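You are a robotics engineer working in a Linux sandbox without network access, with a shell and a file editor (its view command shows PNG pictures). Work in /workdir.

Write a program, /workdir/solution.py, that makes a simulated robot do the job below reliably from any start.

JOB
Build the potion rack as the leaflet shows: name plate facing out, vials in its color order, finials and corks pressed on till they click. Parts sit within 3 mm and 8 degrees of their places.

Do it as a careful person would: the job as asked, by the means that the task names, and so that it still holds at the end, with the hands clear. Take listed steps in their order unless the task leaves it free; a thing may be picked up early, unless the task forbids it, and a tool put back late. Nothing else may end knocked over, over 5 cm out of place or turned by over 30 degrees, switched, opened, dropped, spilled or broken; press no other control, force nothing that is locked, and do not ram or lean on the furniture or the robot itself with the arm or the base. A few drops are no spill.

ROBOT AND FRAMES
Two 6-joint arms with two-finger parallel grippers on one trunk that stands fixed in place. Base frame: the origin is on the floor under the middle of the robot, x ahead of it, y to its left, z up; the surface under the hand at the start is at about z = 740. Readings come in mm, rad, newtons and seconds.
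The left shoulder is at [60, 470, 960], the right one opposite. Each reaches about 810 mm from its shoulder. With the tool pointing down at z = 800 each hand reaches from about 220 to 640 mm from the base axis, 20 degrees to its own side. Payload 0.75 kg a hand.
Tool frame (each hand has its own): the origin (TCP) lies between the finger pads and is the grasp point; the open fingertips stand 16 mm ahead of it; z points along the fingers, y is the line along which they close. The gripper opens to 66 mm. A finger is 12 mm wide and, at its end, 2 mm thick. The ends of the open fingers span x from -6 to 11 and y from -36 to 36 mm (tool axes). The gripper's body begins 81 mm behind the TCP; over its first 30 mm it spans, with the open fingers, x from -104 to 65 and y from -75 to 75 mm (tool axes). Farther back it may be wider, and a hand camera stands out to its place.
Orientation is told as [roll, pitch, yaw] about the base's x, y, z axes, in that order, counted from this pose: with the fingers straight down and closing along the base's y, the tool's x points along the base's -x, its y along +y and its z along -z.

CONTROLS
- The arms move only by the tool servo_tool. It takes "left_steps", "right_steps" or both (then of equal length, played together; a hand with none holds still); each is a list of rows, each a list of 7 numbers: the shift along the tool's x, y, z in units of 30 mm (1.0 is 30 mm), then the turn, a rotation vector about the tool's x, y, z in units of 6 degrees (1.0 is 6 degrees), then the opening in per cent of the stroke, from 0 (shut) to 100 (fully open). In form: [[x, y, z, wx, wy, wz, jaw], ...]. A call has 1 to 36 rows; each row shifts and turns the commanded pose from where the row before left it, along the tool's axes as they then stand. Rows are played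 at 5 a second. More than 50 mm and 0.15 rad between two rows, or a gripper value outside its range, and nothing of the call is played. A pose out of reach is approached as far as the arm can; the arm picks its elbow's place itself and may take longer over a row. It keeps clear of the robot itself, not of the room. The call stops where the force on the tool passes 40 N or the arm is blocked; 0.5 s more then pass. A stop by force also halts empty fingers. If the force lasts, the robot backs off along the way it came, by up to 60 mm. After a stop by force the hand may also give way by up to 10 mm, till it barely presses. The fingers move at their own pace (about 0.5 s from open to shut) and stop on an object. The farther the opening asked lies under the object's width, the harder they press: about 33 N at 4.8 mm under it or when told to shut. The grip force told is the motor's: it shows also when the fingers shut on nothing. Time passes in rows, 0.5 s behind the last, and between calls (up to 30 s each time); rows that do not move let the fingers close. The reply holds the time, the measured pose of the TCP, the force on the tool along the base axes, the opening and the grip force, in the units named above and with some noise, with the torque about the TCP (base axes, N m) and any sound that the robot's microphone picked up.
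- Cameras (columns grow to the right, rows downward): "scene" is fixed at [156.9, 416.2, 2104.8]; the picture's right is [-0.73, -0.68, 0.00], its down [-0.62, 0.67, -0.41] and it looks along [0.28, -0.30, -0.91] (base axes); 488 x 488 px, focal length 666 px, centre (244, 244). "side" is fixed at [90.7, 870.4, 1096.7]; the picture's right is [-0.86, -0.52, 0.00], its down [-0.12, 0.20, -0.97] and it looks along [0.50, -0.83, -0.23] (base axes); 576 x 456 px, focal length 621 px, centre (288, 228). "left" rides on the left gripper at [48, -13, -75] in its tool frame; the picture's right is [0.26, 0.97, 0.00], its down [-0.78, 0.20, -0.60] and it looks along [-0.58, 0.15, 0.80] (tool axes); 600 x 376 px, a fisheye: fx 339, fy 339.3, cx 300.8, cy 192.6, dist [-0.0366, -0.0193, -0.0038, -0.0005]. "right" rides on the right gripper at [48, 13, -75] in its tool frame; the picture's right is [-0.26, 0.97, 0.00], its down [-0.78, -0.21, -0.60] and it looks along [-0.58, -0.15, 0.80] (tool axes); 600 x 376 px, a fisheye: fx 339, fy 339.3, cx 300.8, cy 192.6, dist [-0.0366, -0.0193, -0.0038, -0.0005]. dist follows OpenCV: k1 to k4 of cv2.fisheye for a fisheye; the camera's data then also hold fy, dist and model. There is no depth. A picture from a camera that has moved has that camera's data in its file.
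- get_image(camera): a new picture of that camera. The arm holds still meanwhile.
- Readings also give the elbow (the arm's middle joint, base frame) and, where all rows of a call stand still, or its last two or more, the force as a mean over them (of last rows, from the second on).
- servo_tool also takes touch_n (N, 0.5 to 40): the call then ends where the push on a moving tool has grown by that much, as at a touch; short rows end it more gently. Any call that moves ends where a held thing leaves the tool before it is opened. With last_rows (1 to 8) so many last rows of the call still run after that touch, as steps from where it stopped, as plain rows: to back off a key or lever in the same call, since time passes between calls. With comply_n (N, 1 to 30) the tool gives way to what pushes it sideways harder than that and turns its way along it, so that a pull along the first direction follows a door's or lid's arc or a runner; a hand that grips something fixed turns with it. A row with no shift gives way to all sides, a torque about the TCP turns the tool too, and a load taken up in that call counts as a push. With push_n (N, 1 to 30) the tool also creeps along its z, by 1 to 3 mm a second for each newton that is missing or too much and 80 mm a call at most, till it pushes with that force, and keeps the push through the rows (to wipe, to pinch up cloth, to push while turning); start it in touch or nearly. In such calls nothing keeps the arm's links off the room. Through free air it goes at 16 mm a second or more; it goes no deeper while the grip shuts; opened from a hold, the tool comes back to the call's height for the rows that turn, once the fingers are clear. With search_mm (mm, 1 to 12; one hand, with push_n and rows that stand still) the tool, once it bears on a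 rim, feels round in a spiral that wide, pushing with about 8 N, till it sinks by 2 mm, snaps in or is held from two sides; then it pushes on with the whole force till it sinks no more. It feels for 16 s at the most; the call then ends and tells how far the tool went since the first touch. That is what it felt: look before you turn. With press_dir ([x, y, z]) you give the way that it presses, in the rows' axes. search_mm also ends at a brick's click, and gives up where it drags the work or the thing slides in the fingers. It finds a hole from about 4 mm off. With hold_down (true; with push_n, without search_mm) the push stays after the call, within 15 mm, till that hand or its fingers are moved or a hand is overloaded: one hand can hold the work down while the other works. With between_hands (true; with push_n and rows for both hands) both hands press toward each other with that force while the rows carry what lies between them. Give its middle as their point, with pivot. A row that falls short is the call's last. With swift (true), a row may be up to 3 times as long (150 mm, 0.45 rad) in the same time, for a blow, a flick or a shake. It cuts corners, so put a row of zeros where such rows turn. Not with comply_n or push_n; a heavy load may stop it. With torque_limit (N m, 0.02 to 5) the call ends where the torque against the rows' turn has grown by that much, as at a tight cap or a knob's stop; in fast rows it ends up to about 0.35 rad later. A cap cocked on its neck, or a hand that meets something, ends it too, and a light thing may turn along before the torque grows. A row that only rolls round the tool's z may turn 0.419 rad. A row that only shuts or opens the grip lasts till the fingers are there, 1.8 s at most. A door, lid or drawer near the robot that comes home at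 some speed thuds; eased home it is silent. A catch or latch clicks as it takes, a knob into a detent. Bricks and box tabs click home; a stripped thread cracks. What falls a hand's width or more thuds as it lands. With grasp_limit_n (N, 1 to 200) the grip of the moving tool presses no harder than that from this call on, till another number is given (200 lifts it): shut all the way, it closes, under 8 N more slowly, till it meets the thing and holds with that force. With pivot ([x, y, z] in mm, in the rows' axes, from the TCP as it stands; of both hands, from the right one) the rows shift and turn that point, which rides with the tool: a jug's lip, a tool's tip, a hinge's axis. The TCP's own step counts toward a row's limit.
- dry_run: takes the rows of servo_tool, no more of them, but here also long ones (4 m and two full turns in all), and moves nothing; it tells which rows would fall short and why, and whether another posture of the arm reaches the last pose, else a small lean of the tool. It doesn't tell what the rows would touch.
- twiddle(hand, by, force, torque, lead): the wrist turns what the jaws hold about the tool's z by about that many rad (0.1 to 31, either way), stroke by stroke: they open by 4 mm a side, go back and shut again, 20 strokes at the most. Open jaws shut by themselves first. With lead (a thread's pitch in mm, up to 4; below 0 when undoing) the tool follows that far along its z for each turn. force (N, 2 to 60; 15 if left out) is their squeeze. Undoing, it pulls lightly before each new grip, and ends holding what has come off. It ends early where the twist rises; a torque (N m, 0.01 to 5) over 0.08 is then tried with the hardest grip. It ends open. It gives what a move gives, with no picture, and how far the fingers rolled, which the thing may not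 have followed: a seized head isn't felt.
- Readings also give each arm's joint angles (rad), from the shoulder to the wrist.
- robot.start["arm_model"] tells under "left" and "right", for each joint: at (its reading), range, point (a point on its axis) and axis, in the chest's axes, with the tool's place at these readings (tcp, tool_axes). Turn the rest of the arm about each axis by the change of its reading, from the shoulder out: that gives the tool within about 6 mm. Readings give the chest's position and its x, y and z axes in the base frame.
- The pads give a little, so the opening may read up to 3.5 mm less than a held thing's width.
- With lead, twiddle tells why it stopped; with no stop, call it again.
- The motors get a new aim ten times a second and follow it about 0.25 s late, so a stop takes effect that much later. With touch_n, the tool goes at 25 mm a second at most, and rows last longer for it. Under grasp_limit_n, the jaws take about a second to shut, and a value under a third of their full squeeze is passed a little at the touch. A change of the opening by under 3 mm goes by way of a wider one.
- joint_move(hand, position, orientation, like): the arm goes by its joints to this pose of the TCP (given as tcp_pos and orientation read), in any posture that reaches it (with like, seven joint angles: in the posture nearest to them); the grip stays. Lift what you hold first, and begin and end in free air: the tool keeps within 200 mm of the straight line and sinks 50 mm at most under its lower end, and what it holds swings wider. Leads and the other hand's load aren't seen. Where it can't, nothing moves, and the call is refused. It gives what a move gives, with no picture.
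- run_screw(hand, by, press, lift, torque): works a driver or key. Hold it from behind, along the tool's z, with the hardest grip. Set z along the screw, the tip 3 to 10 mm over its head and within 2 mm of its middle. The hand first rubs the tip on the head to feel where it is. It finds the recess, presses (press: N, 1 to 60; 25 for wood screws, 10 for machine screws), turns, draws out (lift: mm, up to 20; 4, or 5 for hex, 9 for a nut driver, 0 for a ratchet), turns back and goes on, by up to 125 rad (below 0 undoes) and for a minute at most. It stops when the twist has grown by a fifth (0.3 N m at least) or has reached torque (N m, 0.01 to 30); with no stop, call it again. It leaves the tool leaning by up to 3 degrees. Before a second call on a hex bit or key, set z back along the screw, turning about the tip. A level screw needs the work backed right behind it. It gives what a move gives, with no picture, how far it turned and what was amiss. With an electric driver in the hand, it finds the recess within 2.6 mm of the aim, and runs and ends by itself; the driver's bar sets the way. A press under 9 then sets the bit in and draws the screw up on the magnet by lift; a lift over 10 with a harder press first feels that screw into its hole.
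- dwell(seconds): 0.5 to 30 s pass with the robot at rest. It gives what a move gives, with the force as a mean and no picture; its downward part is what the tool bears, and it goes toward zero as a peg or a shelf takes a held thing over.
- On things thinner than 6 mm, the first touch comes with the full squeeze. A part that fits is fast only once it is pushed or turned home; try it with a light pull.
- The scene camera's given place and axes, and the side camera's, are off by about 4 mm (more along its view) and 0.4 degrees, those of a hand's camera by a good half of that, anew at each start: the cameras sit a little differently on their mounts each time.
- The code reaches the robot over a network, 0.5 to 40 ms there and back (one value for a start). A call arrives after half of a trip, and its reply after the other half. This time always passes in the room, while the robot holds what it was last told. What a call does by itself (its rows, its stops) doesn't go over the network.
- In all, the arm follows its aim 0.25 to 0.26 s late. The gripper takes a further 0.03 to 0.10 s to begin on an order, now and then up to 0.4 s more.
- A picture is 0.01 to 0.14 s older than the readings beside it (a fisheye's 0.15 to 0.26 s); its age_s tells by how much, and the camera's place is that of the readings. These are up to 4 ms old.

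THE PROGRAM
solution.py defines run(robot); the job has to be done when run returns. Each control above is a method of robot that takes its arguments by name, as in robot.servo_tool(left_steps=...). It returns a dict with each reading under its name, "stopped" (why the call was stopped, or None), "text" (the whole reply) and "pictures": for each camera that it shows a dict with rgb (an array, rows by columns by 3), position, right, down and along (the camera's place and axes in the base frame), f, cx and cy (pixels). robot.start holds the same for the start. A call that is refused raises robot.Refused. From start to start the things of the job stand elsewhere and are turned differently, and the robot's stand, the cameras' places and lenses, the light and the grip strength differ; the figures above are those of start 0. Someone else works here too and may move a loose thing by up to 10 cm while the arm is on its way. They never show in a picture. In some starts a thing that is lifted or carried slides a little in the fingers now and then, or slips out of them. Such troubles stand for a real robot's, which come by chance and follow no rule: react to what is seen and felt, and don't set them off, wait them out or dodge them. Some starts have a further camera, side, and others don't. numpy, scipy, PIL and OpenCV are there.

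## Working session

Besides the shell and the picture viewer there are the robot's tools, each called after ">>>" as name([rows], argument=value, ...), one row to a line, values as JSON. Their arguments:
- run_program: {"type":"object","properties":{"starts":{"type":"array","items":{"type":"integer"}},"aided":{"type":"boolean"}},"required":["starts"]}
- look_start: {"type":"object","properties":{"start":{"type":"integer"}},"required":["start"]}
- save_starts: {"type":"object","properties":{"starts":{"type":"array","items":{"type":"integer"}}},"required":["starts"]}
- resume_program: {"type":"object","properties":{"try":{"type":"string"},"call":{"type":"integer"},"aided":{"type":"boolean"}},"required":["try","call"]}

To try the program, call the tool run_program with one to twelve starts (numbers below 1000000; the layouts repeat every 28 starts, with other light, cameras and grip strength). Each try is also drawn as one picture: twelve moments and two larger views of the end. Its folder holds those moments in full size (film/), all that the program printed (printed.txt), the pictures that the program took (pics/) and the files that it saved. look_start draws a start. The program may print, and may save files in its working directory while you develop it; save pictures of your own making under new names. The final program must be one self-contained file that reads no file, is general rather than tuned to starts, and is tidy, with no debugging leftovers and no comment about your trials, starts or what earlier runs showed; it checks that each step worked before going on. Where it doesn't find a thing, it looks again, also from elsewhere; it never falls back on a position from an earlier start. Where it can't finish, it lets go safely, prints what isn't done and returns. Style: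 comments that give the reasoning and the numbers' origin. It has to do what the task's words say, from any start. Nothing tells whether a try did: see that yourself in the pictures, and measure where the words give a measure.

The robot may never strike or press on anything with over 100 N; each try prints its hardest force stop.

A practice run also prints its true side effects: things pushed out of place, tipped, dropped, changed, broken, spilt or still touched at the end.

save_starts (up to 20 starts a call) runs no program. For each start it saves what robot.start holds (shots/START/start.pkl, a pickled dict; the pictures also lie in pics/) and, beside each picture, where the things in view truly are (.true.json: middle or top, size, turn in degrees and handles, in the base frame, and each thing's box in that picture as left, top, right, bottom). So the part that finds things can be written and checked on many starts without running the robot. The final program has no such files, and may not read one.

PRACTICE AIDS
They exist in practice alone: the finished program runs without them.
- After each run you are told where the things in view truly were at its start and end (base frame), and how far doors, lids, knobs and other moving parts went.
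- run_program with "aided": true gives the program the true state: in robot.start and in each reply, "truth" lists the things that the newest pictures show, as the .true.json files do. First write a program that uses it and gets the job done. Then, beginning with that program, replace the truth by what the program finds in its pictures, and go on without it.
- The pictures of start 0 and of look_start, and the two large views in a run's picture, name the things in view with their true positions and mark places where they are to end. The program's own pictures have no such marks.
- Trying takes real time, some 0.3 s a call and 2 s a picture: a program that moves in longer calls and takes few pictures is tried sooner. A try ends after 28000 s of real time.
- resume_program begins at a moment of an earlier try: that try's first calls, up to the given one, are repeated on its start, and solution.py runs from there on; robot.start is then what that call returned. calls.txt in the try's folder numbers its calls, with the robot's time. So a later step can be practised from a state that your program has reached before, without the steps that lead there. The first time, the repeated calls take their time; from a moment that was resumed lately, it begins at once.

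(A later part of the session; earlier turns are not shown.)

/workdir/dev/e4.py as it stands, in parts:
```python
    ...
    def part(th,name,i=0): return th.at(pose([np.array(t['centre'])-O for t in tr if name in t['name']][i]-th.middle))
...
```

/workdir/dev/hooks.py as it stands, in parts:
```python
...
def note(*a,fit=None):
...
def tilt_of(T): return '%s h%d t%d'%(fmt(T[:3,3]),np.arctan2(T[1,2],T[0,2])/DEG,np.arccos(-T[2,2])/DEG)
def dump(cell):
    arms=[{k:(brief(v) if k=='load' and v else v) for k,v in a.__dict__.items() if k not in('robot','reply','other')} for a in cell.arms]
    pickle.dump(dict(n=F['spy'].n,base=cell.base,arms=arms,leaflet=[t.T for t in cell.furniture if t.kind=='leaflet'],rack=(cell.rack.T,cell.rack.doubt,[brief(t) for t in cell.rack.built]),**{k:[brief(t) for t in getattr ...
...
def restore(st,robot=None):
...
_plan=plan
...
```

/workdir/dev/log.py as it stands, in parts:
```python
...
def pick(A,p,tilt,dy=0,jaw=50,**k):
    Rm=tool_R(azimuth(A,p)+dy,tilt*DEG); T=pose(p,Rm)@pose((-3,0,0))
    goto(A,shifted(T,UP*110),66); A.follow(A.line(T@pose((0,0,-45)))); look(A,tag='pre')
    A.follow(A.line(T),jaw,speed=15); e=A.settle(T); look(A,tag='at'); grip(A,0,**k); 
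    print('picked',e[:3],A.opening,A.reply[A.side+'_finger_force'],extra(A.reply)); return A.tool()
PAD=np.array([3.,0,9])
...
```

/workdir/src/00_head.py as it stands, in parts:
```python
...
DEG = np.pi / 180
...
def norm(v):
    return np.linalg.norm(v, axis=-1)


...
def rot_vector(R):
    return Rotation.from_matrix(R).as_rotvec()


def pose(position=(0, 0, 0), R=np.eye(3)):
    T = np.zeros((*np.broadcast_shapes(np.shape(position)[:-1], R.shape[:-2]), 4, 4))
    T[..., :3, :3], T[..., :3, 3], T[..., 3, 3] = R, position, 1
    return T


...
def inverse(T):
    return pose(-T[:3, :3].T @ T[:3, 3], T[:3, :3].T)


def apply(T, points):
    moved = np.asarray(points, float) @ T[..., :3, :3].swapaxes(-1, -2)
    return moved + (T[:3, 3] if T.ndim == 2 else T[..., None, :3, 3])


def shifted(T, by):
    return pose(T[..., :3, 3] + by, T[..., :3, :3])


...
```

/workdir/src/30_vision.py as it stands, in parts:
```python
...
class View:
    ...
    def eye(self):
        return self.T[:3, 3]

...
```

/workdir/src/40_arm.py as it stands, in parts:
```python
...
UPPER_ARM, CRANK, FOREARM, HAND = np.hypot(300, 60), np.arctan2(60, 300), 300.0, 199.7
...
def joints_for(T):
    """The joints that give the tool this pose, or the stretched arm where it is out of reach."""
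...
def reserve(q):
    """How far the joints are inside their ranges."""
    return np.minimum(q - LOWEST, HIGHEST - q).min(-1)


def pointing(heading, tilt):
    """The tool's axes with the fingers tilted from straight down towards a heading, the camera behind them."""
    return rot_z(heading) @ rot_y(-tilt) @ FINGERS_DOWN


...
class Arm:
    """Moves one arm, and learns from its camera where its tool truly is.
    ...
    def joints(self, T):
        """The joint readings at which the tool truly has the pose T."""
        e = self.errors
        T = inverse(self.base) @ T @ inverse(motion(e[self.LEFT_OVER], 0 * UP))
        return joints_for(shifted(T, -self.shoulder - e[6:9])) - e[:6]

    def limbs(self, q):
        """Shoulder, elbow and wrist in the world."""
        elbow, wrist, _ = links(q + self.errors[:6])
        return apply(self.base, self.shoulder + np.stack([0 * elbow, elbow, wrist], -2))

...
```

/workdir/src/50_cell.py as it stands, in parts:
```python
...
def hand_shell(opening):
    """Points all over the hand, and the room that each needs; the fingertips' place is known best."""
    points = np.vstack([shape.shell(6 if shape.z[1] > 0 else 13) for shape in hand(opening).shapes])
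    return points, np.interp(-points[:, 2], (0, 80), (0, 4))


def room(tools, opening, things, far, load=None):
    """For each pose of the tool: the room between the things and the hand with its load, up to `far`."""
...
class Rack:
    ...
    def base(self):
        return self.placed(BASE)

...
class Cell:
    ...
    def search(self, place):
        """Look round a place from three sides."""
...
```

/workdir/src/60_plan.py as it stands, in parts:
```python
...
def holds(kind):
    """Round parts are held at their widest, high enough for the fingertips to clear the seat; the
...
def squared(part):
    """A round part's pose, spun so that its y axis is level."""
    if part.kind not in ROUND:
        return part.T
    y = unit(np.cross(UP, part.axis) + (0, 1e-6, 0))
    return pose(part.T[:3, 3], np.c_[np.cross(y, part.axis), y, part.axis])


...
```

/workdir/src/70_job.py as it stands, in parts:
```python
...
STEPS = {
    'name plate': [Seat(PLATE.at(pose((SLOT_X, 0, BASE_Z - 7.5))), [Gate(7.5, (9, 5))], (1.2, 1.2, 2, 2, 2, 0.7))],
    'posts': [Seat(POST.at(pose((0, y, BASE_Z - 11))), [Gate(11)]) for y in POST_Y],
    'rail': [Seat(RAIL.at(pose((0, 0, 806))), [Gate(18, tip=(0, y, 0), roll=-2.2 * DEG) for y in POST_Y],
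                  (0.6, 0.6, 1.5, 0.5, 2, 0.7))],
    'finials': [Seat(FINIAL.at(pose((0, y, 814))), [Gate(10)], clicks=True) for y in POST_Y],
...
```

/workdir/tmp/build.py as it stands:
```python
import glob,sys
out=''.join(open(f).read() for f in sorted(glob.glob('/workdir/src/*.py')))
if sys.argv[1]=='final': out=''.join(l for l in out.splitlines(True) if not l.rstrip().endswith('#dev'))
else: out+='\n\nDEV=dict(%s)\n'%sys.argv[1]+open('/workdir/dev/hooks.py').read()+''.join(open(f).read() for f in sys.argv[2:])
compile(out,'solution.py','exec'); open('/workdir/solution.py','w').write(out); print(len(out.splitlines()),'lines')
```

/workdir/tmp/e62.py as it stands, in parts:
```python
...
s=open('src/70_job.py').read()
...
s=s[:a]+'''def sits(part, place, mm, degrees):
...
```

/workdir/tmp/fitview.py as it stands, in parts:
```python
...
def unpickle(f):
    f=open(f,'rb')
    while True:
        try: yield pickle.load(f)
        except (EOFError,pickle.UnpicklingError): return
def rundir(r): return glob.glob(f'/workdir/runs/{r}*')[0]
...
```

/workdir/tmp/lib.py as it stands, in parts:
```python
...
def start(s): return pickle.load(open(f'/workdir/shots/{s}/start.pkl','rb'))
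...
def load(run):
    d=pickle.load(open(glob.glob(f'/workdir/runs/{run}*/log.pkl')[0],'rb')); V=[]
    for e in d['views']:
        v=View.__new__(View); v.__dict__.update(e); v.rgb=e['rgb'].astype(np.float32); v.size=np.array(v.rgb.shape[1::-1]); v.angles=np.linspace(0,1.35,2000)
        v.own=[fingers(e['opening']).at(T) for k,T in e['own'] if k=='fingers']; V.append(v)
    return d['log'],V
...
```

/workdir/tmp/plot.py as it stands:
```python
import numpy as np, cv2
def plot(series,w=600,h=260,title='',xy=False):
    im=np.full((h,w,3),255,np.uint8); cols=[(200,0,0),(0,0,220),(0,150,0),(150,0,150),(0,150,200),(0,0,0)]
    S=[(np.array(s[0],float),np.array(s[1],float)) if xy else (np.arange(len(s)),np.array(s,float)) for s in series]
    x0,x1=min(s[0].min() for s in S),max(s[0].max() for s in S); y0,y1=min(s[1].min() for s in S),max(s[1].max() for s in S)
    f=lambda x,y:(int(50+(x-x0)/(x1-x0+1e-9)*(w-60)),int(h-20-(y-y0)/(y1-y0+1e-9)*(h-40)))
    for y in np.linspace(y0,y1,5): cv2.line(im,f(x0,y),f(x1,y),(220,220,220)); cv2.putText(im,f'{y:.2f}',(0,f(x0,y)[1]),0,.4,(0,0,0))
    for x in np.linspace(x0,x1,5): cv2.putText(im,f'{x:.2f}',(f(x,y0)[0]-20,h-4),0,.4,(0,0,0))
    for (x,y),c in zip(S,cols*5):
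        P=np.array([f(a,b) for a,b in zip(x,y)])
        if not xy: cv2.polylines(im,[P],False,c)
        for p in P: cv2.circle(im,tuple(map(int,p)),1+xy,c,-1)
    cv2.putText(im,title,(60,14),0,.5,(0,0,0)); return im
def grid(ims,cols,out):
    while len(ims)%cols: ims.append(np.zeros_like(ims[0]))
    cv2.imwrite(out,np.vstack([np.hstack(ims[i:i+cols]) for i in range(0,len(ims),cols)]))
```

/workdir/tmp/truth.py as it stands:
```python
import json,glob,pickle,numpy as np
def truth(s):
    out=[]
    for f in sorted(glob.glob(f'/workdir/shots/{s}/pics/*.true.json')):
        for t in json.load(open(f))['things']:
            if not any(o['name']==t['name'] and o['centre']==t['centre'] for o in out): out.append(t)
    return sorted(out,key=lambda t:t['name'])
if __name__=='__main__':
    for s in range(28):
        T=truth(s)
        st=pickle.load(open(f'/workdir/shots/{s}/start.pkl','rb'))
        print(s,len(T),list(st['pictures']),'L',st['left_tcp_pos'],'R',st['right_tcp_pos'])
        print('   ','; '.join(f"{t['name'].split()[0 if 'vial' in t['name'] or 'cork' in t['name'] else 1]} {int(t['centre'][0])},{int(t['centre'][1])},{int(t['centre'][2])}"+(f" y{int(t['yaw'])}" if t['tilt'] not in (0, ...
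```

```bash
cd /workdir && grep -v "  look" runs/017_start12/log.txt | awk '$1>=431 && $1<=458' | cut -c1-190; OMP_NUM_THREADS=1 python3 - <<'EOF'
exec(open('/workdir/tmp/fitview.py').read().split("if __name__")[0])
for e in unpickle(rundir('017_start12')+'/calls.pkl'):
    if 434<=e['n']<=440 and e['name']=='servo_tool':
        R=e['r']; print(e['n'],R['right_tcp_pos'],R['right_ft_force'],R['right_joint angles'],R['right_elbow'],'L',R['left_tcp_pos'],R['text'][-200:].split('\n')[-1])
for e in unpickle(rundir('017_start14')+'/calls.pkl'):
    if 533<=e['n']<=541:
        R=e['r']; print(e['n'],e['name'],R.get('right_tcp_pos'),R.get('right_width'),R.get('right_ft_force'),[(t['name'][:8],t['centre'],t['tilt']) for t in R['truth'] if 'base' in t['name'] or 'green' in t['name'] or 'rail' in t['name'] or ('cork' in t['name'] and t['centre'][2]>800)])
EOF
```

```text
 431   763 left cork rack [-0.1 0.9 -0.0 | 0.0 0.0 -0.2] fit#55 [430, 431] share 0.96 n 46 [-0.7 0.7 -0.7 | -0.4 -1.1 0.0] | est-true [0.0 -0.4 0.3] tilt 0
 431   763 == PLAN cork [-164.2 -177.6 752.0] tilt 0 right cost 1.1 pick [-164.8 -177.6 770.5] h4 t22 put [-0.6 0.4 874.5] h44 t22 SEAT 0.5s
 435   777 confirm cork fit#56 [435] share 1.00 n 24 [-1.1 0.6 0.0 | 0.0 -0.0 0.0] | est-true [-1.3 -0.0 0.0] tilt 4
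 439   781 at [-1.3 0.5 19.5 | 0.0 -0.1 0.0]
 440   782 gripped 0.00 | est-true [-1.1 0.9 -0.3] tilt 4
 440   782 !! SETBACK the cork was not caught
 451   806    recovered; lost []
 451   806 == PLAN cork [175.6 -186.6 752.0] tilt 0 right cost 1.1 pick [174.9 -186.7 770.5] h4 t22 put [-0.6 0.4 874.5] h38 t22 SEAT 0.5s
 453   812 confirm cork fit#57 [453] share 0.92 n 24 [0.0 0.5 0.0 | -0.0 -0.0 -0.0] | est-true [-0.4 -0.1 0.0] tilt 0
 455   815 at [-0.1 -0.1 -1.3 | -0.3 0.3 0.1]
 456   816 gripped 19.50 | est-true [-1.0 -1.1 0.1] tilt 0
434 [243.6, -140.5, 873.3] [1.8, 4.8, -1.9] [1.257, 0.157, 0.0, 2.103, -0.545, 0.784, 1.471] [94.2, -367.4, 1246.5] L [200.6, 511.9, 995.5] chest axes: [[1.0, 0.0, 0.0], [0.0, 1.0, 0.0], [0.0, 0.0, 1.0]]
436 [260.1, -136.3, 790.7] [-0.2, 0.7, 2.3] [1.208, 0.386, 0.0, 2.117, -0.707, 0.559, 1.635] [118.8, -312.3, 1214.4] L [200.4, 511.8, 995.4] chest axes: [[1.0, 0.0, 0.0], [0.0, 1.0, 0.0], [0.0, 0.0, 1.0]]
437 [260.4, -136.1, 790.5] [0.4, 1.2, 2.6] [1.208, 0.386, 0.0, 2.119, -0.714, 0.555, 1.642] [118.8, -312.3, 1214.4] L [200.3, 511.8, 995.4] chest axes: [[1.0, 0.0, 0.0], [0.0, 1.0, 0.0], [0.0, 0.0, 1.0]]
438 [260.2, -136.6, 790.1] [0.8, 1.6, 1.7] [1.208, 0.387, 0.0, 2.121, -0.714, 0.555, 1.642] [120.0, -314.9, 1215.2] L [200.3, 511.8, 995.4] chest axes: [[1.0, 0.0, 0.0], [0.0, 1.0, 0.0], [0.0, 0.0, 1.0]]
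439 [260.1, -136.8, 790.0] [-0.5, 1.2, 1.5] [1.208, 0.387, 0.0, 2.121, -0.714, 0.555, 1.642] [120.0, -314.9, 1215.2] L [200.3, 511.8, 995.3] chest axes: [[1.0, 0.0, 0.0], [0.0, 1.0, 0.0], [0.0, 0.0, 1.0]]
440 [260.3, -136.6, 789.7] [0.9, 2.1, 2.6] [1.208, 0.387, 0.0, 2.122, -0.721, 0.552, 1.649] [120.0, -314.9, 1215.2] L [200.2, 511.8, 995.3] chest axes: [[1.0, 0.0, 0.0], [0.0, 1.0, 0.0], [0.0, 0.0, 1.0]]
533 servo_tool [481.1, -17.1, 869.8] 19.5 [-2.2, -1.5, 18.8] [('rack rai', [479.0, -13.0, 809.0], 0), ('green vi', [478.0, -14.0, 809.0], 2), ('cork sto', [479.0, -99.0, 855.0], 0), ('cork sto', [477.0, -14.0, 857.0], 2), ('cork sto', [480.0, -56.0, 855.0], 0)]
534 servo_tool [480.3, -16.9, 869.6] 19.5 [-3.1, -2.4, 23.0] [('rack rai', [479.0, -13.0, 809.0], 1), ('green vi', [478.0, -14.0, 809.0], 3), ('cork sto', [479.0, -99.0, 855.0], 0), ('cork sto', [476.0, -14.0, 856.0], 2), ('cork sto', [480.0, -56.0, 855.0], 0)]
535 servo_tool [479.7, -16.9, 869.3] 19.5 [1.3, 2.9, 29.7] [('rack rai', [478.0, -13.0, 809.0], 1), ('green vi', [477.0, -14.0, 809.0], 3), ('cork sto', [479.0, -99.0, 855.0], 0), ('cork sto', [475.0, -14.0, 856.0], 2), ('cork sto', [479.0, -56.0, 855.0], 1)]
536 servo_tool [478.9, -17.2, 870.3] 19.5 [-5.4, -5.8, 0.3] [('rack rai', [478.0, -14.0, 809.0], 1), ('green vi', [477.0, -14.0, 810.0], 3), ('cork sto', [479.0, -100.0, 855.0], 0), ('cork sto', [475.0, -14.0, 857.0], 3), ('cork sto', [479.0, -57.0, 855.0], 1)]
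537 servo_tool [479.0, -17.2, 870.3] 19.5 [-6.0, -5.7, 0.8] [('rack rai', [478.0, -14.0, 809.0], 1), ('green vi', [477.0, -14.0, 810.0], 3), ('cork sto', [479.0, -99.0, 855.0], 0), ('cork sto', [475.0, -14.0, 857.0], 3), ('cork sto', [479.0, -57.0, 855.0], 1)]
538 servo_tool [479.5, -17.1, 870.3] 19.5 [-4.1, -5.1, 0.3] [('rack rai', [478.0, -14.0, 809.0], 0), ('green vi', [477.0, -14.0, 809.0], 3), ('cork sto', [479.0, -99.0, 855.0], 0), ('cork sto', [476.0, -14.0, 857.0], 3), ('cork sto', [479.0, -57.0, 855.0], 0)]
539 servo_tool [314.5, -126.5, 759.4] 19.5 [0.4, 0.4, 1.7] [('rack rai', [359.0, -101.0, 773.0], 112), ('green vi', [359.0, -100.0, 772.0], 106)]
540 servo_tool [315.4, -126.7, 759.6] 34.4 [-0.2, 0.9, 2.3] [('rack rai', [359.0, -101.0, 773.0], 112), ('green vi', [359.0, -100.0, 772.0], 106)]
541 servo_tool [313.8, -131.0, 782.4] 34.4 [-0.3, 1.2, -3.6] [('rack rai', [359.0, -101.0, 773.0], 113), ('green vi', [359.0, -101.0, 772.0], 106)]
```

```bash
cd /workdir && cat > tmp/t71.py <<'EOF'
exec(open('tmp/lib.py').read()); exec(open('dev/hooks.py').read())
st=[x for x in unpickle('runs/017_start12/states.pkl') if x['n']==431][0]
cell=restore(st)
leg=_plan(cell,[p for p in cell.loose if p.kind=='cork'],[s for s in STEPS['corks'] if s.part not in cell.rack.built])
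a=leg.arm; print(tilt_of(leg.pick), a.joints(leg.pick), a.errors[:9])
for e in unpickle('runs/017_start12/calls.pkl'):
    if e['n'] in(434,436,439): a.note(e['r']); print(a.q,e['r']['right_joint angles'], a.limbs(a.q)@np.eye(3)-cell.base[:3,3])
m=start(12)['arm_model']['right']
for k,v in m.items(): print(k,np.round(v,2).tolist() if k!='tool_axes' else '')
print(cell.base[:3,3])
EOF
OMP_NUM_THREADS=1 python3 tmp/t71.py
```

```text
[-164.8 -177.6 770.5] h4 t22 [ 1.2   0.44  2.12 -0.78  0.51  1.71] [-0.    0.   -0.    0.02  0.01  0.07  4.96 -9.8   1.44]
[ 1.26  0.16  2.1  -0.55  0.78  1.47] [1.257, 0.157, 0.0, 2.103, -0.545, 0.784, 1.471] [[  59.75 -470.02  960.  ]
 [  93.28 -368.26 1246.57]
 [ 165.67 -148.52 1055.59]]
[ 1.21  0.38  2.12 -0.71  0.56  1.64] [1.208, 0.386, 0.0, 2.117, -0.707, 0.559, 1.635] [[  59.75 -470.02  960.  ]
 [ 120.46 -312.14 1214.93]
 [ 184.52 -145.56  973.79]]
[ 1.21  0.39  2.12 -0.71  0.56  1.64] [1.208, 0.387, 0.0, 2.121, -0.714, 0.555, 1.642] [[  59.75 -470.02  960.  ]
 [ 120.58 -312.   1214.82]
 [ 184.37 -146.29  973.01]]
at [0.77, 0.38, 0.0, 1.37, 0.0, 1.41, 0.77]
range [[-3.05, 3.05], [-1.82, 1.22], [0.0, 0.0], [0.03, 3.11], [-3.05, 3.05], [-1.83, 2.2], [-3.05, 3.05]]
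point [[60.0, -470.0, -48.1], [60.0, -470.0, 0.0], [60.0, -470.0, 0.0], [178.9, -354.4, 257.0], [320.0, -217.1, 221.6], [390.5, -148.5, 203.9], [389.2, -149.5, 99.2]]
axis [[0.0, 0.0, 1.0], [-0.7, 0.72, 0.0], [0.0, 0.0, 0.0], [-0.7, 0.72, 0.0], [0.71, 0.69, -0.18], [-0.7, 0.72, 0.0], [-0.01, -0.01, -1.0]]Traceback (most recent call last):
  File "/workdir/tmp/t71.py", line 9, in <module>
    for k,v in m.items(): print(k,np.round(v,2).tolist() if k!='tool_axes' else '')
                                  ~~~~~~~~^^^^^
    return _wrapfunc(a, 'round', decimals=decimals, out=out)
    return _wrapit(obj, method, *args, **kwds)
    result = getattr(arr, method)(*args, **kwds)
numpy._core._exceptions._UFuncOutputCastingError: Cannot cast ufunc 'multiply' output from dtype('float64') to dtype('bool') with casting rule 'same_kind'
```

View /workdir/runs/017_start12/film.png

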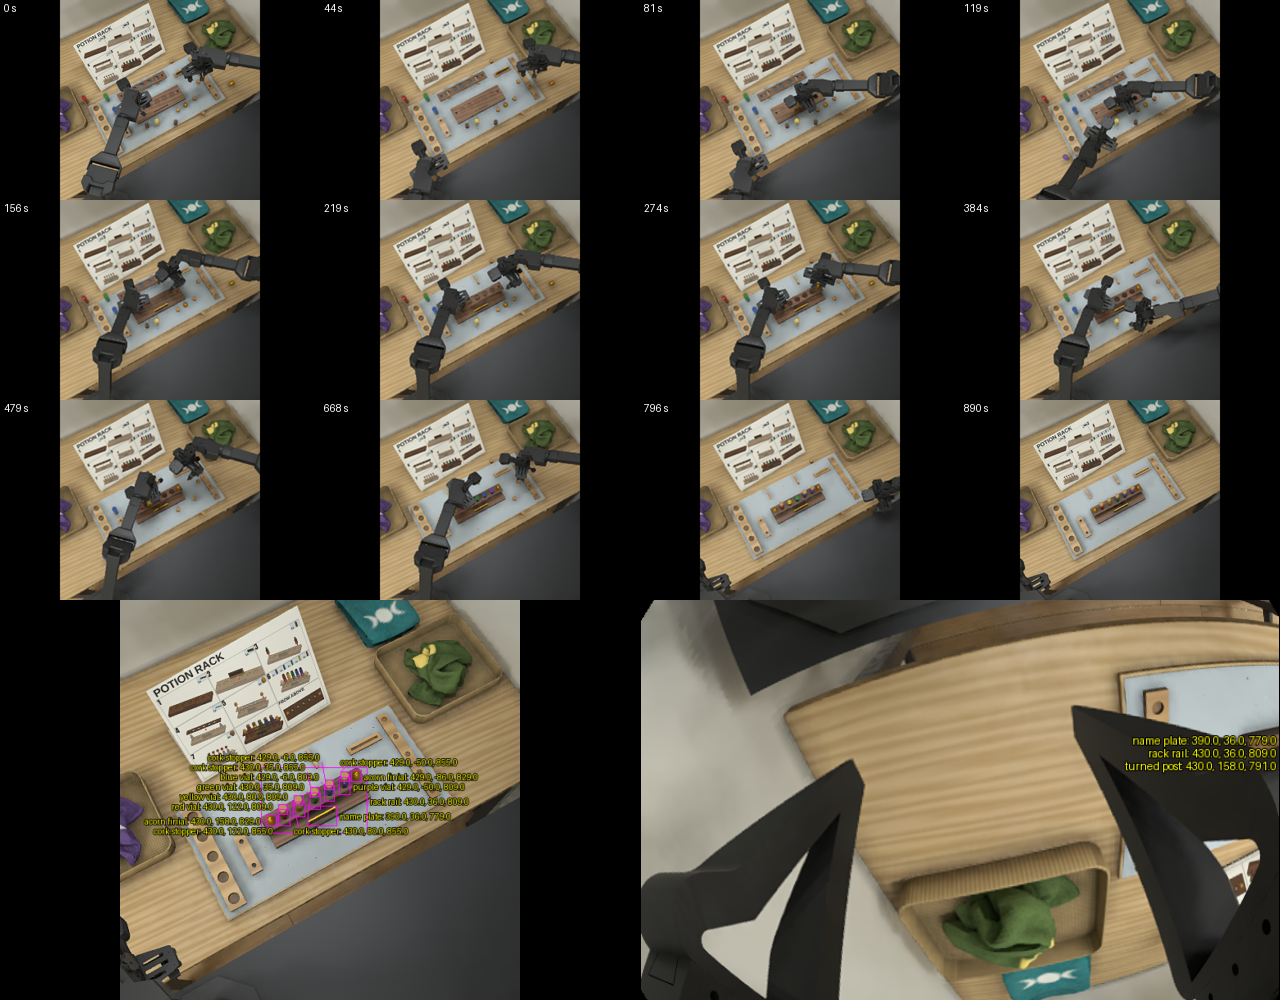

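```bash
cd /workdir && cat > dev/e20.py <<'EOF'

def run(robot):
    a=Arm(robot,'right',np.eye(4)); out=[]; shown=set()
    def test(p,h,t):
        T=pose(p,pointing(h*DEG,t*DEG)); s=inverse(a.read)@T
        r=robot.dry_run(right_steps=[[*(s[:3,3]/30).tolist(),*(rot_vector(s[:3,:3])/(6*DEG)).tolist(),50.]])
        q=joints_for(shifted(T,-a.shoulder)); out.append((p,h,t,q,r['text']))
        key=re.sub(r'[-\d.]+','#',r['text'])
        if key not in shown: shown.add(key); print(p,h,t,r['text'][:400])
    test((260,-136,770),4,22)
    for y in (-400,-300,-220,-140,-70,0,70):
        for x in (220,245,270,300):
            for h,t in ((0,0),(0,15),(0,30),(0,45),(90,0),(90,30),(-60,0),(-60,30),(150,0)):
                test((x,y,770),h,t)
    pickle.dump(out,open('dry.pkl','wb'))
EOF
python3 tmp/build.py "" dev/e20.py
```

```text
2030 lines
```

>>> run_program(starts=[12], aided=true)

```text
start 12: the program ran to its end; ended at 1 s after 253 calls; force stops 0; side effects: none; picture: runs/018_start12/film.png
truly, at the start (base frame, mm): name plate middle [520.0, -170.0, 771.0], turned -90.0 degrees; rack rail middle [550.0, 60.0, 765.0], turned -90.0 degrees; turned post middle [288.0, 9.0, 784.0], turned -160.0 degrees; turned post middle [343.0, 142.0, 784.0], turned 1.0 degrees; red vial middle [622.0, 354.0, 784.0], turned 65.0 degrees; yellow vial middle [334.0, 91.0, 795.0], turned -51.0 degrees; green vial middle [572.0, 253.0, 795.0], turned 69.0 degrees; blue vial middle [487.0, 245.0, 795.0], turned -18.0 degrees; purple vial middle [301.0, 387.0, 784.0], turned -155.0 degrees; acorn finial middle [347.0, -86.0, 766.0], turned 52.0 degrees; acorn finial middle [333.0, -366.0, 752.0], turned -2.0 degrees; cork stopper middle [606.0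, -151.0, 752.0], turned -119.0 degrees; cork stopper middle [425.0, -212.0, 763.0], turned -14.0 degrees; cork stopper middle [266.0, -142.0, 752.0], turned 113.0 degrees; cork stopper middle [342.0, -38.0, 763.0], turned -131.0 degrees; cork stopper middle [353.0, -143.0, 763.0], turned 107.0 degrees
truly, at the end (base frame, mm): name plate middle [520.0, -170.0, 771.0], turned -90.0 degrees; rack rail middle [550.0, 60.0, 765.0], turned -90.0 degrees; turned post middle [288.0, 9.0, 784.0], turned -160.0 degrees; turned post middle [343.0, 142.0, 784.0], turned 1.0 degrees; red vial middle [622.0, 354.0, 784.0], turned 65.0 degrees; yellow vial middle [334.0, 91.0, 795.0], turned -51.0 degrees; green vial middle [572.0, 253.0, 795.0], turned 69.0 degrees; blue vial middle [487.0, 245.0, 795.0], turned -18.0 degrees; purple vial middle [301.0, 387.0, 784.0], turned -155.0 degrees; acorn finial middle [347.0, -86.0, 766.0], turned 52.0 degrees; acorn finial middle [333.0, -366.0, 752.0], turned -2.0 degrees; cork stopper middle [606.0, -151.0, 752.0], turned -119.0 degrees; cork stopper middle [425.0, -212.0, 763.0], turned -14.0 degrees; cork stopper middle [266.0, -142.0, 752.0], turned 113.0 degrees; cork stopper middle [342.0, -38.0, 763.0], turned -131.0 degrees; cork stopper middle [353.0, -143.0, 763.0], turned 107.0 degrees
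(260, -136, 770) 4 22 right hand would fall short: row 1 (row 1: the arm would meet the robot's body; short by 9.0 mm and 0.017 rad; no clear posture reaches the last pose from here; it does with the tool turned by [-0.175, 0.175, -0.07] rad about the base axes)
(220, -400, 770) 0 0 every row is in reach
(220, -400, 770) 0 45 right hand would fall short: row 1 (row 1: the arm would meet the robot's body; short by 75.0 mm and 0.175 rad; no clear posture reaches the last pose from here)
(245, -400, 770) 0 15 right hand would fall short: row 1 (row 1: the arm can't take that pose from this posture; short by 13.0 mm and 0.017 rad; no clear posture reaches the last pose from here; it does with the tool turned by [-0.175, 0.192, -0.052] rad about the base axes)
(270, -400, 770) 0 30 right hand would fall short: row 1 (row 1: joint 6 at its end (1 is at the shoulder); short by 6.0 mm and 0.017 rad; no clear posture reaches the last pose from here; it does with the tool turned by [-0.227, 0.0, -0.14] rad about the base axes)
(245, 70, 770) -60 30 right hand would fall short: row 1 (row 1: joint 2 at its end (1 is at the shoulder); short by 46.0 mm and 0.157 rad; no clear posture reaches the last pose from here)
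```

```bash
cd /workdir && cat > tmp/t72.py <<'EOF'
exec(open('tmp/lib.py').read())
D=pickle.load(open('runs/018_start12/dry.pkl','rb')); rows=[]
for p,h,t,q,text in D:
    T=pose(p,pointing(h*DEG,t*DEG)); w=T[:3,3]-T[:3,2]*HAND
    ok='in reach' in text; body="robot's body" in text; m=re.search(r'short by ([\d.]+)',text)
    P=apply(T,hand_shell(33)[0]); k=P[:,0].argmin()
    if reserve(q)>0 and (not ok or P[k,0]<150): rows.append((P[k,0],p,h,t,w,P[k],'ok' if ok else 'BODY' if body else text[45:90],m and m[1]))
for r in sorted(rows,key=lambda r:(r[1][1],r[0])): print(r[1],r[2],r[3],'wrist',r[4].round(),'rear',r[5].round(),r[6],r[7] or '')
EOF
OMP_NUM_THREADS=1 python3 tmp/t72.py | awk '/BODY/ || NR%2==0' | head -90
```

```text
(220, -400, 770) -60 30 wrist [ 170. -314.  943.] rear [ 105. -352.  886.] BODY 57.0
(245, -400, 770) -60 30 wrist [ 195. -314.  943.] rear [ 130. -352.  886.] BODY 16.0
(245, -400, 770) 90 30 wrist [ 245. -500.  943.] rear [ 170. -444.  918.] BODY 11.0
(220, -300, 770) 0 30 wrist [ 120. -300.  943.] rear [  72. -338.  950.] BODY 40.0
(245, -300, 770) 0 30 wrist [ 145. -300.  943.] rear [  97. -338.  950.] BODY 32.0
(220, -300, 770) -60 30 wrist [ 170. -214.  943.] rear [ 105. -252.  886.] BODY 48.0
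(220, -300, 770) 150 0 wrist [ 220. -300.  970.] rear [ 118. -268.  922.] BODY 22.0
(220, -300, 770) 0 15 wrist [ 168. -300.  963.] rear [ 124. -338.  982.] BODY 17.0
(245, -300, 770) -60 30 wrist [ 195. -214.  943.] rear [ 130. -252.  886.] BODY 13.0
(220, -300, 770) -60 0 wrist [ 220. -300.  970.] rear [ 141. -313.  920.] BODY 28.0
(220, -300, 770) 90 0 wrist [ 220. -300.  970.] rear [ 145. -264.  920.] BODY 28.0
(245, -300, 770) 0 15 wrist [ 193. -300.  963.] rear [ 149. -338.  982.] BODY 9.0
(245, -300, 770) 90 30 wrist [ 245. -400.  943.] rear [ 170. -344.  918.] BODY 9.0
(220, -220, 770) 0 45 wrist [  79. -220.  911.] rear [  30. -258.  906.] BODY 54.0
(245, -220, 770) 0 45 wrist [ 104. -220.  911.] rear [  55. -258.  906.] BODY 47.0
(220, -220, 770) 0 30 wrist [ 120. -220.  943.] rear [  72. -258.  950.] BODY 35.0
(270, -220, 770) 0 45 wrist [ 129. -220.  911.] rear [  80. -258.  906.] BODY 15.0
(245, -220, 770) 0 30 wrist [ 145. -220.  943.] rear [  97. -258.  950.] BODY 29.0
(220, -220, 770) -60 30 wrist [ 170. -134.  943.] rear [ 105. -172.  886.] BODY 42.0
(220, -220, 770) 150 0 wrist [ 220. -220.  970.] rear [ 118. -188.  922.] BODY 19.0
(270, -220, 770) 0 30 wrist [ 170. -220.  943.] rear [ 122. -258.  950.] BODY 3.0
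(220, -220, 770) 0 15 wrist [ 168. -220.  963.] rear [ 124. -258.  982.] BODY 14.0
(245, -220, 770) -60 30 wrist [ 195. -134.  943.] rear [ 130. -172.  886.] BODY 11.0
(220, -220, 770) -60 0 wrist [ 220. -220.  970.] rear [ 141. -233.  920.] BODY 26.0
(220, -220, 770) 90 0 wrist [ 220. -220.  970.] rear [ 145. -184.  920.] BODY 25.0
(220, -220, 770) 90 30 wrist [ 220. -320.  943.] rear [ 145. -264.  918.] BODY 32.0
(245, -220, 770) 0 15 wrist [ 193. -220.  963.] rear [ 149. -258.  982.] BODY 8.0
(245, -220, 770) 90 30 wrist [ 245. -320.  943.] rear [ 170. -264.  918.] BODY 7.0
(220, -140, 770) 0 45 wrist [  79. -140.  911.] rear [  30. -178.  906.] BODY 51.0
(245, -140, 770) 0 45 wrist [ 104. -140.  911.] rear [  55. -178.  906.] BODY 44.0
(220, -140, 770) 0 30 wrist [ 120. -140.  943.] rear [  72. -178.  950.] BODY 32.0
(270, -140, 770) 0 45 wrist [ 129. -140.  911.] rear [  80. -178.  906.] BODY 14.0
(245, -140, 770) 0 30 wrist [ 145. -140.  943.] rear [  97. -178.  950.] BODY 26.0
(220, -140, 770) -60 30 wrist [170. -54. 943.] rear [105. -92. 886.] BODY 40.0
(300, -140, 770) 0 45 wrist [ 159. -140.  911.] rear [ 110. -178.  906.] ok 
(220, -140, 770) 150 0 wrist [ 220. -140.  970.] rear [ 118. -108.  922.] BODY 18.0
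(270, -140, 770) 0 30 wrist [ 170. -140.  943.] rear [ 122. -178.  950.] ok 
(220, -140, 770) 0 15 wrist [ 168. -140.  963.] rear [ 124. -178.  982.] BODY 12.0
(245, -140, 770) -60 30 wrist [195. -54. 943.] rear [130. -92. 886.] BODY 11.0
(220, -140, 770) -60 0 wrist [ 220. -140.  970.] rear [ 141. -153.  920.] BODY 24.0
(245, -140, 770) 150 0 wrist [ 245. -140.  970.] rear [ 143. -108.  922.] ok 
(220, -140, 770) 90 0 wrist [ 220. -140.  970.] rear [ 145. -104.  920.] BODY 23.0
(220, -140, 770) 90 30 wrist [ 220. -240.  943.] rear [ 145. -184.  918.] BODY 31.0
(245, -140, 770) 0 15 wrist [ 193. -140.  963.] rear [ 149. -178.  982.] BODY 6.0
(245, -140, 770) 90 30 wrist [ 245. -240.  943.] rear [ 170. -184.  918.] BODY 6.0
(260, -136, 770) 4 22 wrist [ 185. -141.  955.] rear [ 136. -107.  969.] BODY 9.0
(220, -70, 770) 0 45 wrist [ 79. -70. 911.] rear [  30. -108.  906.] BODY 53.0
(245, -70, 770) 0 45 wrist [104. -70. 911.] rear [  55. -108.  906.] BODY 46.0
(220, -70, 770) 0 30 wrist [120. -70. 943.] rear [  72. -108.  950.] BODY 33.0
(270, -70, 770) 0 45 wrist [129. -70. 911.] rear [  80. -108.  906.] BODY 15.0
(245, -70, 770) 0 30 wrist [145. -70. 943.] rear [  97. -108.  950.] BODY 26.0
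(220, -70, 770) -60 30 wrist [170.  16. 943.] rear [105. -22. 886.] BODY 41.0
(300, -70, 770) 0 45 wrist [159. -70. 911.] rear [ 110. -108.  906.] ok 
(220, -70, 770) 150 0 wrist [220. -70. 970.] rear [118. -38. 922.] BODY 18.0
(270, -70, 770) 0 30 wrist [170. -70. 943.] rear [ 122. -108.  950.] BODY 3.0
(220, -70, 770) 0 15 wrist [168. -70. 963.] rear [ 124. -108.  982.] BODY 11.0
(245, -70, 770) -60 30 wrist [195.  16. 943.] rear [130. -22. 886.] BODY 11.0
(220, -70, 770) -60 0 wrist [220. -70. 970.] rear [141. -83. 920.] BODY 25.0
(245, -70, 770) 150 0 wrist [245. -70. 970.] rear [143. -38. 922.] ok 
(220, -70, 770) 90 0 wrist [220. -70. 970.] rear [145. -34. 920.] BODY 24.0
(220, -70, 770) 90 30 wrist [ 220. -170.  943.] rear [ 145. -114.  918.] BODY 32.0
(245, -70, 770) 0 15 wrist [193. -70. 963.] rear [ 149. -108.  982.] BODY 5.0
(245, -70, 770) 90 30 wrist [ 245. -170.  943.] rear [ 170. -114.  918.] BODY 5.0
(220, 0, 770) 0 45 wrist [ 79.   0. 911.] rear [ 30. -38. 906.] BODY 57.0
(245, 0, 770) 0 45 wrist [104.   0. 911.] rear [ 55. -38. 906.] BODY 50.0
(220, 0, 770) 0 30 wrist [120.   0. 943.] rear [ 72. -38. 950.] BODY 35.0
(270, 0, 770) 0 45 wrist [129.   0. 911.] rear [ 80. -38. 906.] BODY 17.0
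(245, 0, 770) 0 30 wrist [145.   0. 943.] rear [ 97. -38. 950.] BODY 29.0
(220, 0, 770) -60 30 wrist [170.  86. 943.] rear [105.  48. 886.] BODY 45.0
(220, 0, 770) 150 0 wrist [220.   0. 970.] rear [118.  32. 922.] BODY 19.0
(220, 0, 770) 0 15 wrist [168.   0. 963.] rear [124. -38. 982.] BODY 11.0
(245, 0, 770) -60 30 wrist [195.  86. 943.] rear [130.  48. 886.] BODY 12.0
(220, 0, 770) -60 0 wrist [220.   0. 970.] rear [141. -13. 920.] BODY 28.0
(220, 0, 770) 90 0 wrist [220.   0. 970.] rear [145.  36. 920.] BODY 27.0
(220, 0, 770) 90 30 wrist [ 220. -100.  943.] rear [145. -44. 918.] BODY 35.0
(245, 0, 770) 0 15 wrist [193.   0. 963.] rear [149. -38. 982.] BODY 6.0
(245, 0, 770) 90 30 wrist [ 245. -100.  943.] rear [170. -44. 918.] BODY 4.0
(220, 70, 770) 0 45 wrist [ 79.  70. 911.] rear [ 30.  32. 906.] BODY 65.0
(245, 70, 770) 0 45 wrist [104.  70. 911.] rear [ 55.  32. 906.] BODY 57.0
(220, 70, 770) 0 30 wrist [120.  70. 943.] rear [ 72.  32. 950.] BODY 40.0
(270, 70, 770) 0 45 wrist [129.  70. 911.] rear [ 80.  32. 906.] BODY 22.0
(245, 70, 770) 0 30 wrist [145.  70. 943.] rear [ 97.  32. 950.] BODY 33.0
(220, 70, 770) 150 0 wrist [220.  70. 970.] rear [118. 102. 922.] BODY 22.0
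(270, 70, 770) 0 30 wrist [170.  70. 943.] rear [122.  32. 950.] BODY 6.0
(220, 70, 770) 0 15 wrist [168.  70. 963.] rear [124.  32. 982.] BODY 11.0
(220, 70, 770) -60 0 wrist [220.  70. 970.] rear [141.  57. 920.] BODY 31.0
(245, 70, 770) 150 0 wrist [245.  70. 970.] rear [143. 102. 922.] ok 
(220, 70, 770) 90 0 wrist [220.  70. 970.] rear [145. 106. 920.] BODY 29.0
(220, 70, 770) 90 30 wrist [220. -30. 943.] rear [145.  26. 918.] BODY 39.0
(245, 70, 770) 0 15 wrist [193.  70. 963.] rear [149.  32. 982.] BODY 6.0
```

```bash
cd /workdir && cat > tmp/t73.py <<'EOF'
exec(open('tmp/lib.py').read())
D=pickle.load(open('runs/018_start12/dry.pkl','rb')); P=[];Y=[]; S=[]
for p,h,t,q,text in D:
    T=pose(p,pointing(h*DEG,t*DEG)); ok='in reach' in text; body="robot's body" in text
    if reserve(q)>0 and (ok or body) and p[1]>-350: P.append(apply(T,hand_shell(33)[0])); Y.append(body); S.append((p,h,t))
P=np.array(P);Y=np.array(Y); res=[]
for X in range(100,200,5):
  for Z in range(880,1000,5):
    for Zl in (0,800,860):
      d=np.hypot(np.maximum(P[...,0]-X,0),np.maximum(np.maximum(P[...,2]-Z,Zl-P[...,2]),0)).min(1)
      thr=d[Y].max(); res.append((int((d[~Y]<=thr).sum()),X,Z,Zl,round(thr,1)))
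print(len(Y),Y.sum(),sorted(res)[:25])
EOF
OMP_NUM_THREADS=1 python3 tmp/t73.py
```

```text
208 82 [(43, 100, 880, 0, np.float64(70.0)), (43, 100, 880, 800, np.float64(70.0)), (43, 100, 880, 860, np.float64(70.0)), (43, 100, 885, 0, np.float64(70.0)), (43, 100, 885, 800, np.float64(70.0)), (43, 100, 885, 860, np.float64(70.0)), (43, 100, 890, 0, np.float64(70.0)), (43, 100, 890, 800, np.float64(70.0)), (43, 100, 890, 860, np.float64(70.0)), (43, 100, 895, 0, np.float64(70.0)), (43, 100, 895, 800, np.float64(70.0)), (43, 100, 895, 860, np.float64(70.0)), (43, 100, 900, 0, np.float64(70.0)), (43, 100, 900, 800, np.float64(70.0)), (43, 100, 900, 860, np.float64(70.0)), (43, 105, 880, 0, np.float64(65.0)), (43, 105, 880, 800, np.float64(65.0)), (43, 105, 880, 860, np.float64(65.0)), (43, 105, 885, 0, np.float64(65.0)), (43, 105, 885, 800, np.float64(65.0)), (43, 105, 885, 860, np.float64(65.0)), (43, 105, 890, 0, np.float64(65.0)), (43, 105, 890, 800, np.float64(65.0)), (43, 105, 890, 860, np.float64(65.0)), (43, 105, 895, 0, np.float64(65.0))]
```

```bash
cd /workdir && cat >> tmp/t73.py <<'EOF'
pts=hand_shell(33)[0]
for name,m in (('all',pts[:,2]>-999),('noblock',pts[:,0]>-40),('bar',(pts[:,0]>-40)&(pts[:,0]<39)),('front',pts[:,2]>-115)):
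  res=[]
  for X in range(100,200,10):
    for Z in range(740,960,10):
      for Zl in (0,800,840):
        if Zl>Z: continue
        d=np.hypot(np.maximum(P[:,m,0]-X,0),np.maximum(np.maximum(P[:,m,2]-Z,Zl-P[:,m,2]),0)).min(1)
        thr=d[Y].max(); res.append((int((d[~Y]<=thr).sum()),round(float(thr),1),X,Z,Zl))
  print(name,sorted(res)[:6])
EOF
OMP_NUM_THREADS=1 python3 tmp/t73.py | tail -4
```

```text
all [(8, 6.1, 170, 820, 0), (8, 6.1, 170, 820, 800), (8, 16.1, 170, 810, 0), (8, 16.1, 170, 810, 800), (8, 19.0, 160, 810, 0), (8, 19.0, 160, 810, 800)]
noblock [(8, 6.1, 170, 820, 0), (8, 6.1, 170, 820, 800), (8, 16.1, 170, 810, 0), (8, 16.1, 170, 810, 800), (8, 19.0, 160, 810, 0), (8, 19.0, 160, 810, 800)]
bar [(19, 0.0, 190, 850, 0), (19, 0.0, 190, 850, 800), (19, 0.0, 190, 850, 840), (19, 0.7, 190, 840, 0), (19, 0.7, 190, 840, 800), (19, 9.1, 180, 840, 0)]
front [(8, 6.1, 170, 820, 0), (8, 6.1, 170, 820, 800), (8, 16.1, 170, 810, 0), (8, 16.1, 170, 810, 800), (8, 19.0, 160, 810, 0), (8, 19.0, 160, 810, 800)]
```

```bash
cd /workdir && grep -h "TEXT" runs/017_*/log.txt | cut -c12-90 | sort | uniq -c; cat > tmp/t74.py <<'EOF'
exec(open('/workdir/tmp/fitview.py').read().split("if __name__")[0])
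# things that jumped while no hand held them
for r in sys.argv[1:]:
    last=None
    for e in unpickle(rundir(r)+'/calls.pkl'):
        R=e['r']
        if 'left_tcp_pos' in R: H=[(np.array(R[s+'_tcp_pos']),R[s+'_finger_force']) for s in('left','right')]
        T=R.get('truth') or []
        if last:
            for t in T:
                same=[u for u in last if u['name']==t['name']]
                c=np.array(t['centre'])
                if same and min(norm(c-u['centre']) for u in same)>8 and not any(f>3 and norm(c-p)<150 for p,f in H):
                    gone=[u for u in same if min(norm(np.subtract(v['centre'],u['centre'])) for v in T if v['name']==t['name'])>8]
                    if gone and norm(c-gone[0]['centre'])<115: print(r,e['n'],e['name'],t['name'],gone[0]['centre'],gone[0]['turn'],'->',t['centre'],t['turn'],t['tilt'],'hand %.0f'%min(norm(gone[0]['centre']-p) for p,f in H))
        last=T or last
EOF
OMP_NUM_THREADS=1 timeout 500 python3 tmp/t74.py 017_start0 017_start5 017_start12 017_start13 017_start14 017_start17 017_start21 017_start22 2>&1 | head -40
```

```text
     16 TEXT heard: pop
      1 TEXT heard: pop, pop, thud
     52 TEXT heard: snap
      1 TEXT stopped in row 11 (left hand): the held thing left the tool; the commanded
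Traceback (most recent call last):
  File "/workdir/tmp/t74.py", line 15, in <module>
    if gone and norm(c-gone[0]['centre'])<115: print(r,e['n'],e['name'],t['name'],gone[0]['centre'],gone[0]['turn'],'->',t['centre'],t['turn'],t['tilt'],'hand %.0f'%min(norm(gone[0]['centre']-p) for p,f in H))
                                                                                                    ~~~~~~~^^^^^^^^
KeyError: 'turn'
```

```bash
cd /workdir && cat > tmp/t75.py <<'EOF'
exec(open('tmp/lib.py').read()); exec(open('dev/hooks.py').read())
S=list(unpickle('runs/017_start21/states.pkl')); st=[x for x in S if x['n']==502][0]
cell=restore(st); part=[p for p in cell.loose if p.kind=='cork'][0]; seats=[s for s in STEPS['corks'] if s.part not in cell.rack.built]
print(cell.base[:3,3],part.centre,part.axis,[t.T[:3,3] for t in cell.furniture if t.kind=='leaflet'],[(t['centre'],t['tilt'],t['turn']) for t in truth(21) if 'cork' in t['name']])
things=cell.things(part); way=holds('cork')
tools=squared(part)@way.tools
tilt, roll = np.arccos(np.clip(-tools[..., 2, 2], -1, 1)), np.arcsin(abs(tools[..., 2, 1]))
for arm in cell.arms:
    q=arm.joints(tools); r=reserve(q); ok=(r>0)&(tilt<76*DEG)&(roll<31*DEG)
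    print(arm.side,ok.sum())
    if ok.any():
        free=room(tools[ok],way.opening,things,6); k=np.argsort(-free)[:6]
        for i in k:
            T=tools[ok][i]; print(tilt_of(T),'roll %.0f'%(roll[ok][i]/DEG),'free %.1f'%free[i],'res %.2f'%r[ok][i],[(t.kind,round(float(room(T[None],way.opening,[t],6)[0]),1)) for t in things if room(T[None],way.opening,[t],6)<5])
EOF
OMP_NUM_THREADS=1 timeout 500 python3 tmp/t75.py
```

```text
Traceback (most recent call last):
  File "/workdir/tmp/t75.py", line 4, in <module>
    print(cell.base[:3,3],part.centre,part.axis,[t.T[:3,3] for t in cell.furniture if t.kind=='leaflet'],[(t['centre'],t['tilt'],t['turn']) for t in truth(21) if 'cork' in t['name']])
                                                                                                                                 ~^^^^^^^^
KeyError: 'turn'
```

```bash
cd /workdir && python3 -c "
import sys; sys.path.append('tmp')
from truth import truth
print(truth(21)[0])"; grep -B3 -A2 "heard: pop$" runs/017_*/log.txt | grep -v "  look" | cut -c10-150 | head -50
```

```text
{'name': 'acorn finial', 'centre': [344.0, -310.0, 755.0], 'size': [24.0, 24.0, 31.0], 'yaw': -107.0, 'tilt': 0, 'foot_top_z': [740.0, 771.0]}
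start13/log.txt- 520   946 press 7 [-0.2 -1.1 -0.1 | 0.0 0.1 -0.0] [-2.0 -3.8 9.9]
start13/log.txt- 521   947 TEXT heard: snap
start13/log.txt- 521   947 press 12 [-0.1 -0.8 -0.3 | 0.0 -0.0 0.2] [5.6 5.3 14.7]
start13/log.txt: 522   948 TEXT heard: pop
start13/log.txt- 525   950 measure cork 2 fit#67 [523, 525] share 0.88 n 37 [0.1 -0.2 0.8 | 0.6 -0.3 -0.0] in hand [-6.2 0.1 24.1]

start13/log.txt- 526   952 down [0.9 0.8 0.7 | 0.2 0.1 0.2] [-4.8 -6.0 0.9]
start13/log.txt- 527   953 TEXT heard: snap
start13/log.txt- 527   953 press 3 [1.1 1.2 0.3 | 0.3 0.0 0.0] [3.8 3.1 7.7]
start13/log.txt: 528   954 TEXT heard: pop
start13/log.txt- 530   954 measure cork 2 fit#68 [529, 530] share 0.93 n 37 [0.5 -0.1 0.2 | 0.5 -0.0 0.0] in hand [-5.5 0.8 23.7]

start13/log.txt- 535   961 press 18 [-1.5 -0.2 -0.3 | -0.1 0.3 0.1] [1.8 1.3 20.3]
start13/log.txt- 536   962 TEXT heard: snap
start13/log.txt- 536   962 press 25 [-1.9 -0.5 -0.3 | -0.1 0.4 -0.0] [0.0 -0.5 26.1]
start13/log.txt: 537   963 TEXT heard: pop
start13/log.txt- 539   963 measure cork 2 fit#69 [538, 539] share 0.93 n 40 [-0.2 -0.3 0.2 | 0.2 0.0 -0.0] in hand [-5.7 0.7 23.4]
start13/log.txt- 539   963 is [-1.8 0.8 0.4 | 0.5 0.7 -0.0] rack [-1.4 -1.3 0.0 | -0.0 -0.0 -0.0] | est-true [-0.0 -0.6 0.4] tilt 1
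start13/log.txt- 540   965 TEXT heard: snap
start13/log.txt- 540   965 down [-0.1 -0.3 0.6 | 0.3 0.3 -0.1] [-2.2 -2.0 3.6]
start13/log.txt: 542   968 TEXT heard: pop
start13/log.txt- 545   970 left cork rack [-1.3 -1.1 0.0 | -0.0 -0.0 -0.0] fit#70 [544, 545] share 1.00 n 52 [0.2 0.1 1.1 | 0.0 0.1 0.0] | es

start13/log.txt- 623  1072 press 18 [-0.5 -0.8 -0.1 | -0.4 0.4 0.1] [-0.3 0.0 21.4]
start13/log.txt- 624  1073 TEXT heard: snap
start13/log.txt- 624  1073 press 25 [0.2 -2.3 -0.6 | -0.7 0.3 0.2] [2.4 2.4 26.9]
start13/log.txt: 625  1074 TEXT heard: pop
start13/log.txt- 628  1075 measure cork 2 fit#80 [626, 628] share 0.74 n 69 [-0.6 -0.7 -0.1 | 5.7 -3.9 -0.0] in hand [14.5 -0.1 23.5]
start13/log.txt- 628  1075 is [0.2 -0.1 0.4 | 5.0 -3.5 0.0] rack [-2.0 -1.1 0.0 | -0.0 -0.0 0.1] | est-true [-0.7 -0.3 -0.7] tilt 6

start13/log.txt- 631  1081 press 7 [0.8 -0.1 -0.4 | -0.0 -0.1 -0.1] [2.8 3.4 12.1]
start13/log.txt- 632  1082 TEXT heard: snap
start13/log.txt- 632  1082 press 12 [0.1 -1.3 -0.3 | -0.4 0.0 0.3] [-0.4 0.1 13.7]
start13/log.txt: 633  1083 TEXT heard: pop
start13/log.txt- 635  1083 measure cork 2 fit#81 [634, 635] share 0.74 n 61 [0.1 -0.1 0.4 | -1.3 0.3 0.0] in hand [14.4 0.0 22.9]
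start13/log.txt- 635  1083 is [0.2 -0.4 0.1 | -1.4 0.2 -0.0] rack [-2.0 -1.3 0.0 | -0.0 -0.0 0.1] | est-true [-0.9 -0.3 0.1] tilt 0

start13/log.txt- 639  1089 press 12 [-0.6 -1.4 -0.0 | -0.4 0.2 0.0] [-2.8 -3.7 13.4]
start13/log.txt- 640  1090 TEXT heard: snap
start13/log.txt- 640  1090 press 18 [0.1 -2.2 -0.2 | -0.5 0.2 0.5] [-4.5 -4.9 19.4]
start13/log.txt: 641  1091 TEXT heard: pop
start13/log.txt- 643  1091 measure cork 2 fit#82 [642, 643] share 0.78 n 67 [0.1 0.1 -0.4 | 0.1 -0.1 -0.0] in hand [14.5 -0.0 23.4]
start13/log.txt- 643  1091 is [0.0 -0.5 0.1 | -0.3 -0.0 -0.0] rack [-1.9 -1.3 0.0 | -0.0 -0.0 0.1] | est-true [-0.1 -0.6 0.1] tilt 1

start13/log.txt- 646  1096 press 7 [0.1 -0.5 -0.3 | -0.2 -0.1 0.2] [-1.4 -1.1 11.2]
start13/log.txt- 647  1097 TEXT heard: snap
start13/log.txt- 647  1097 press 12 [-0.1 -1.6 -0.3 | -0.6 -0.0 0.2] [-1.5 -1.9 13.8]
start13/log.txt: 648  1098 TEXT heard: pop
start13/log.txt- 648  1098 !! SETBACK the cork doesn't go in
```

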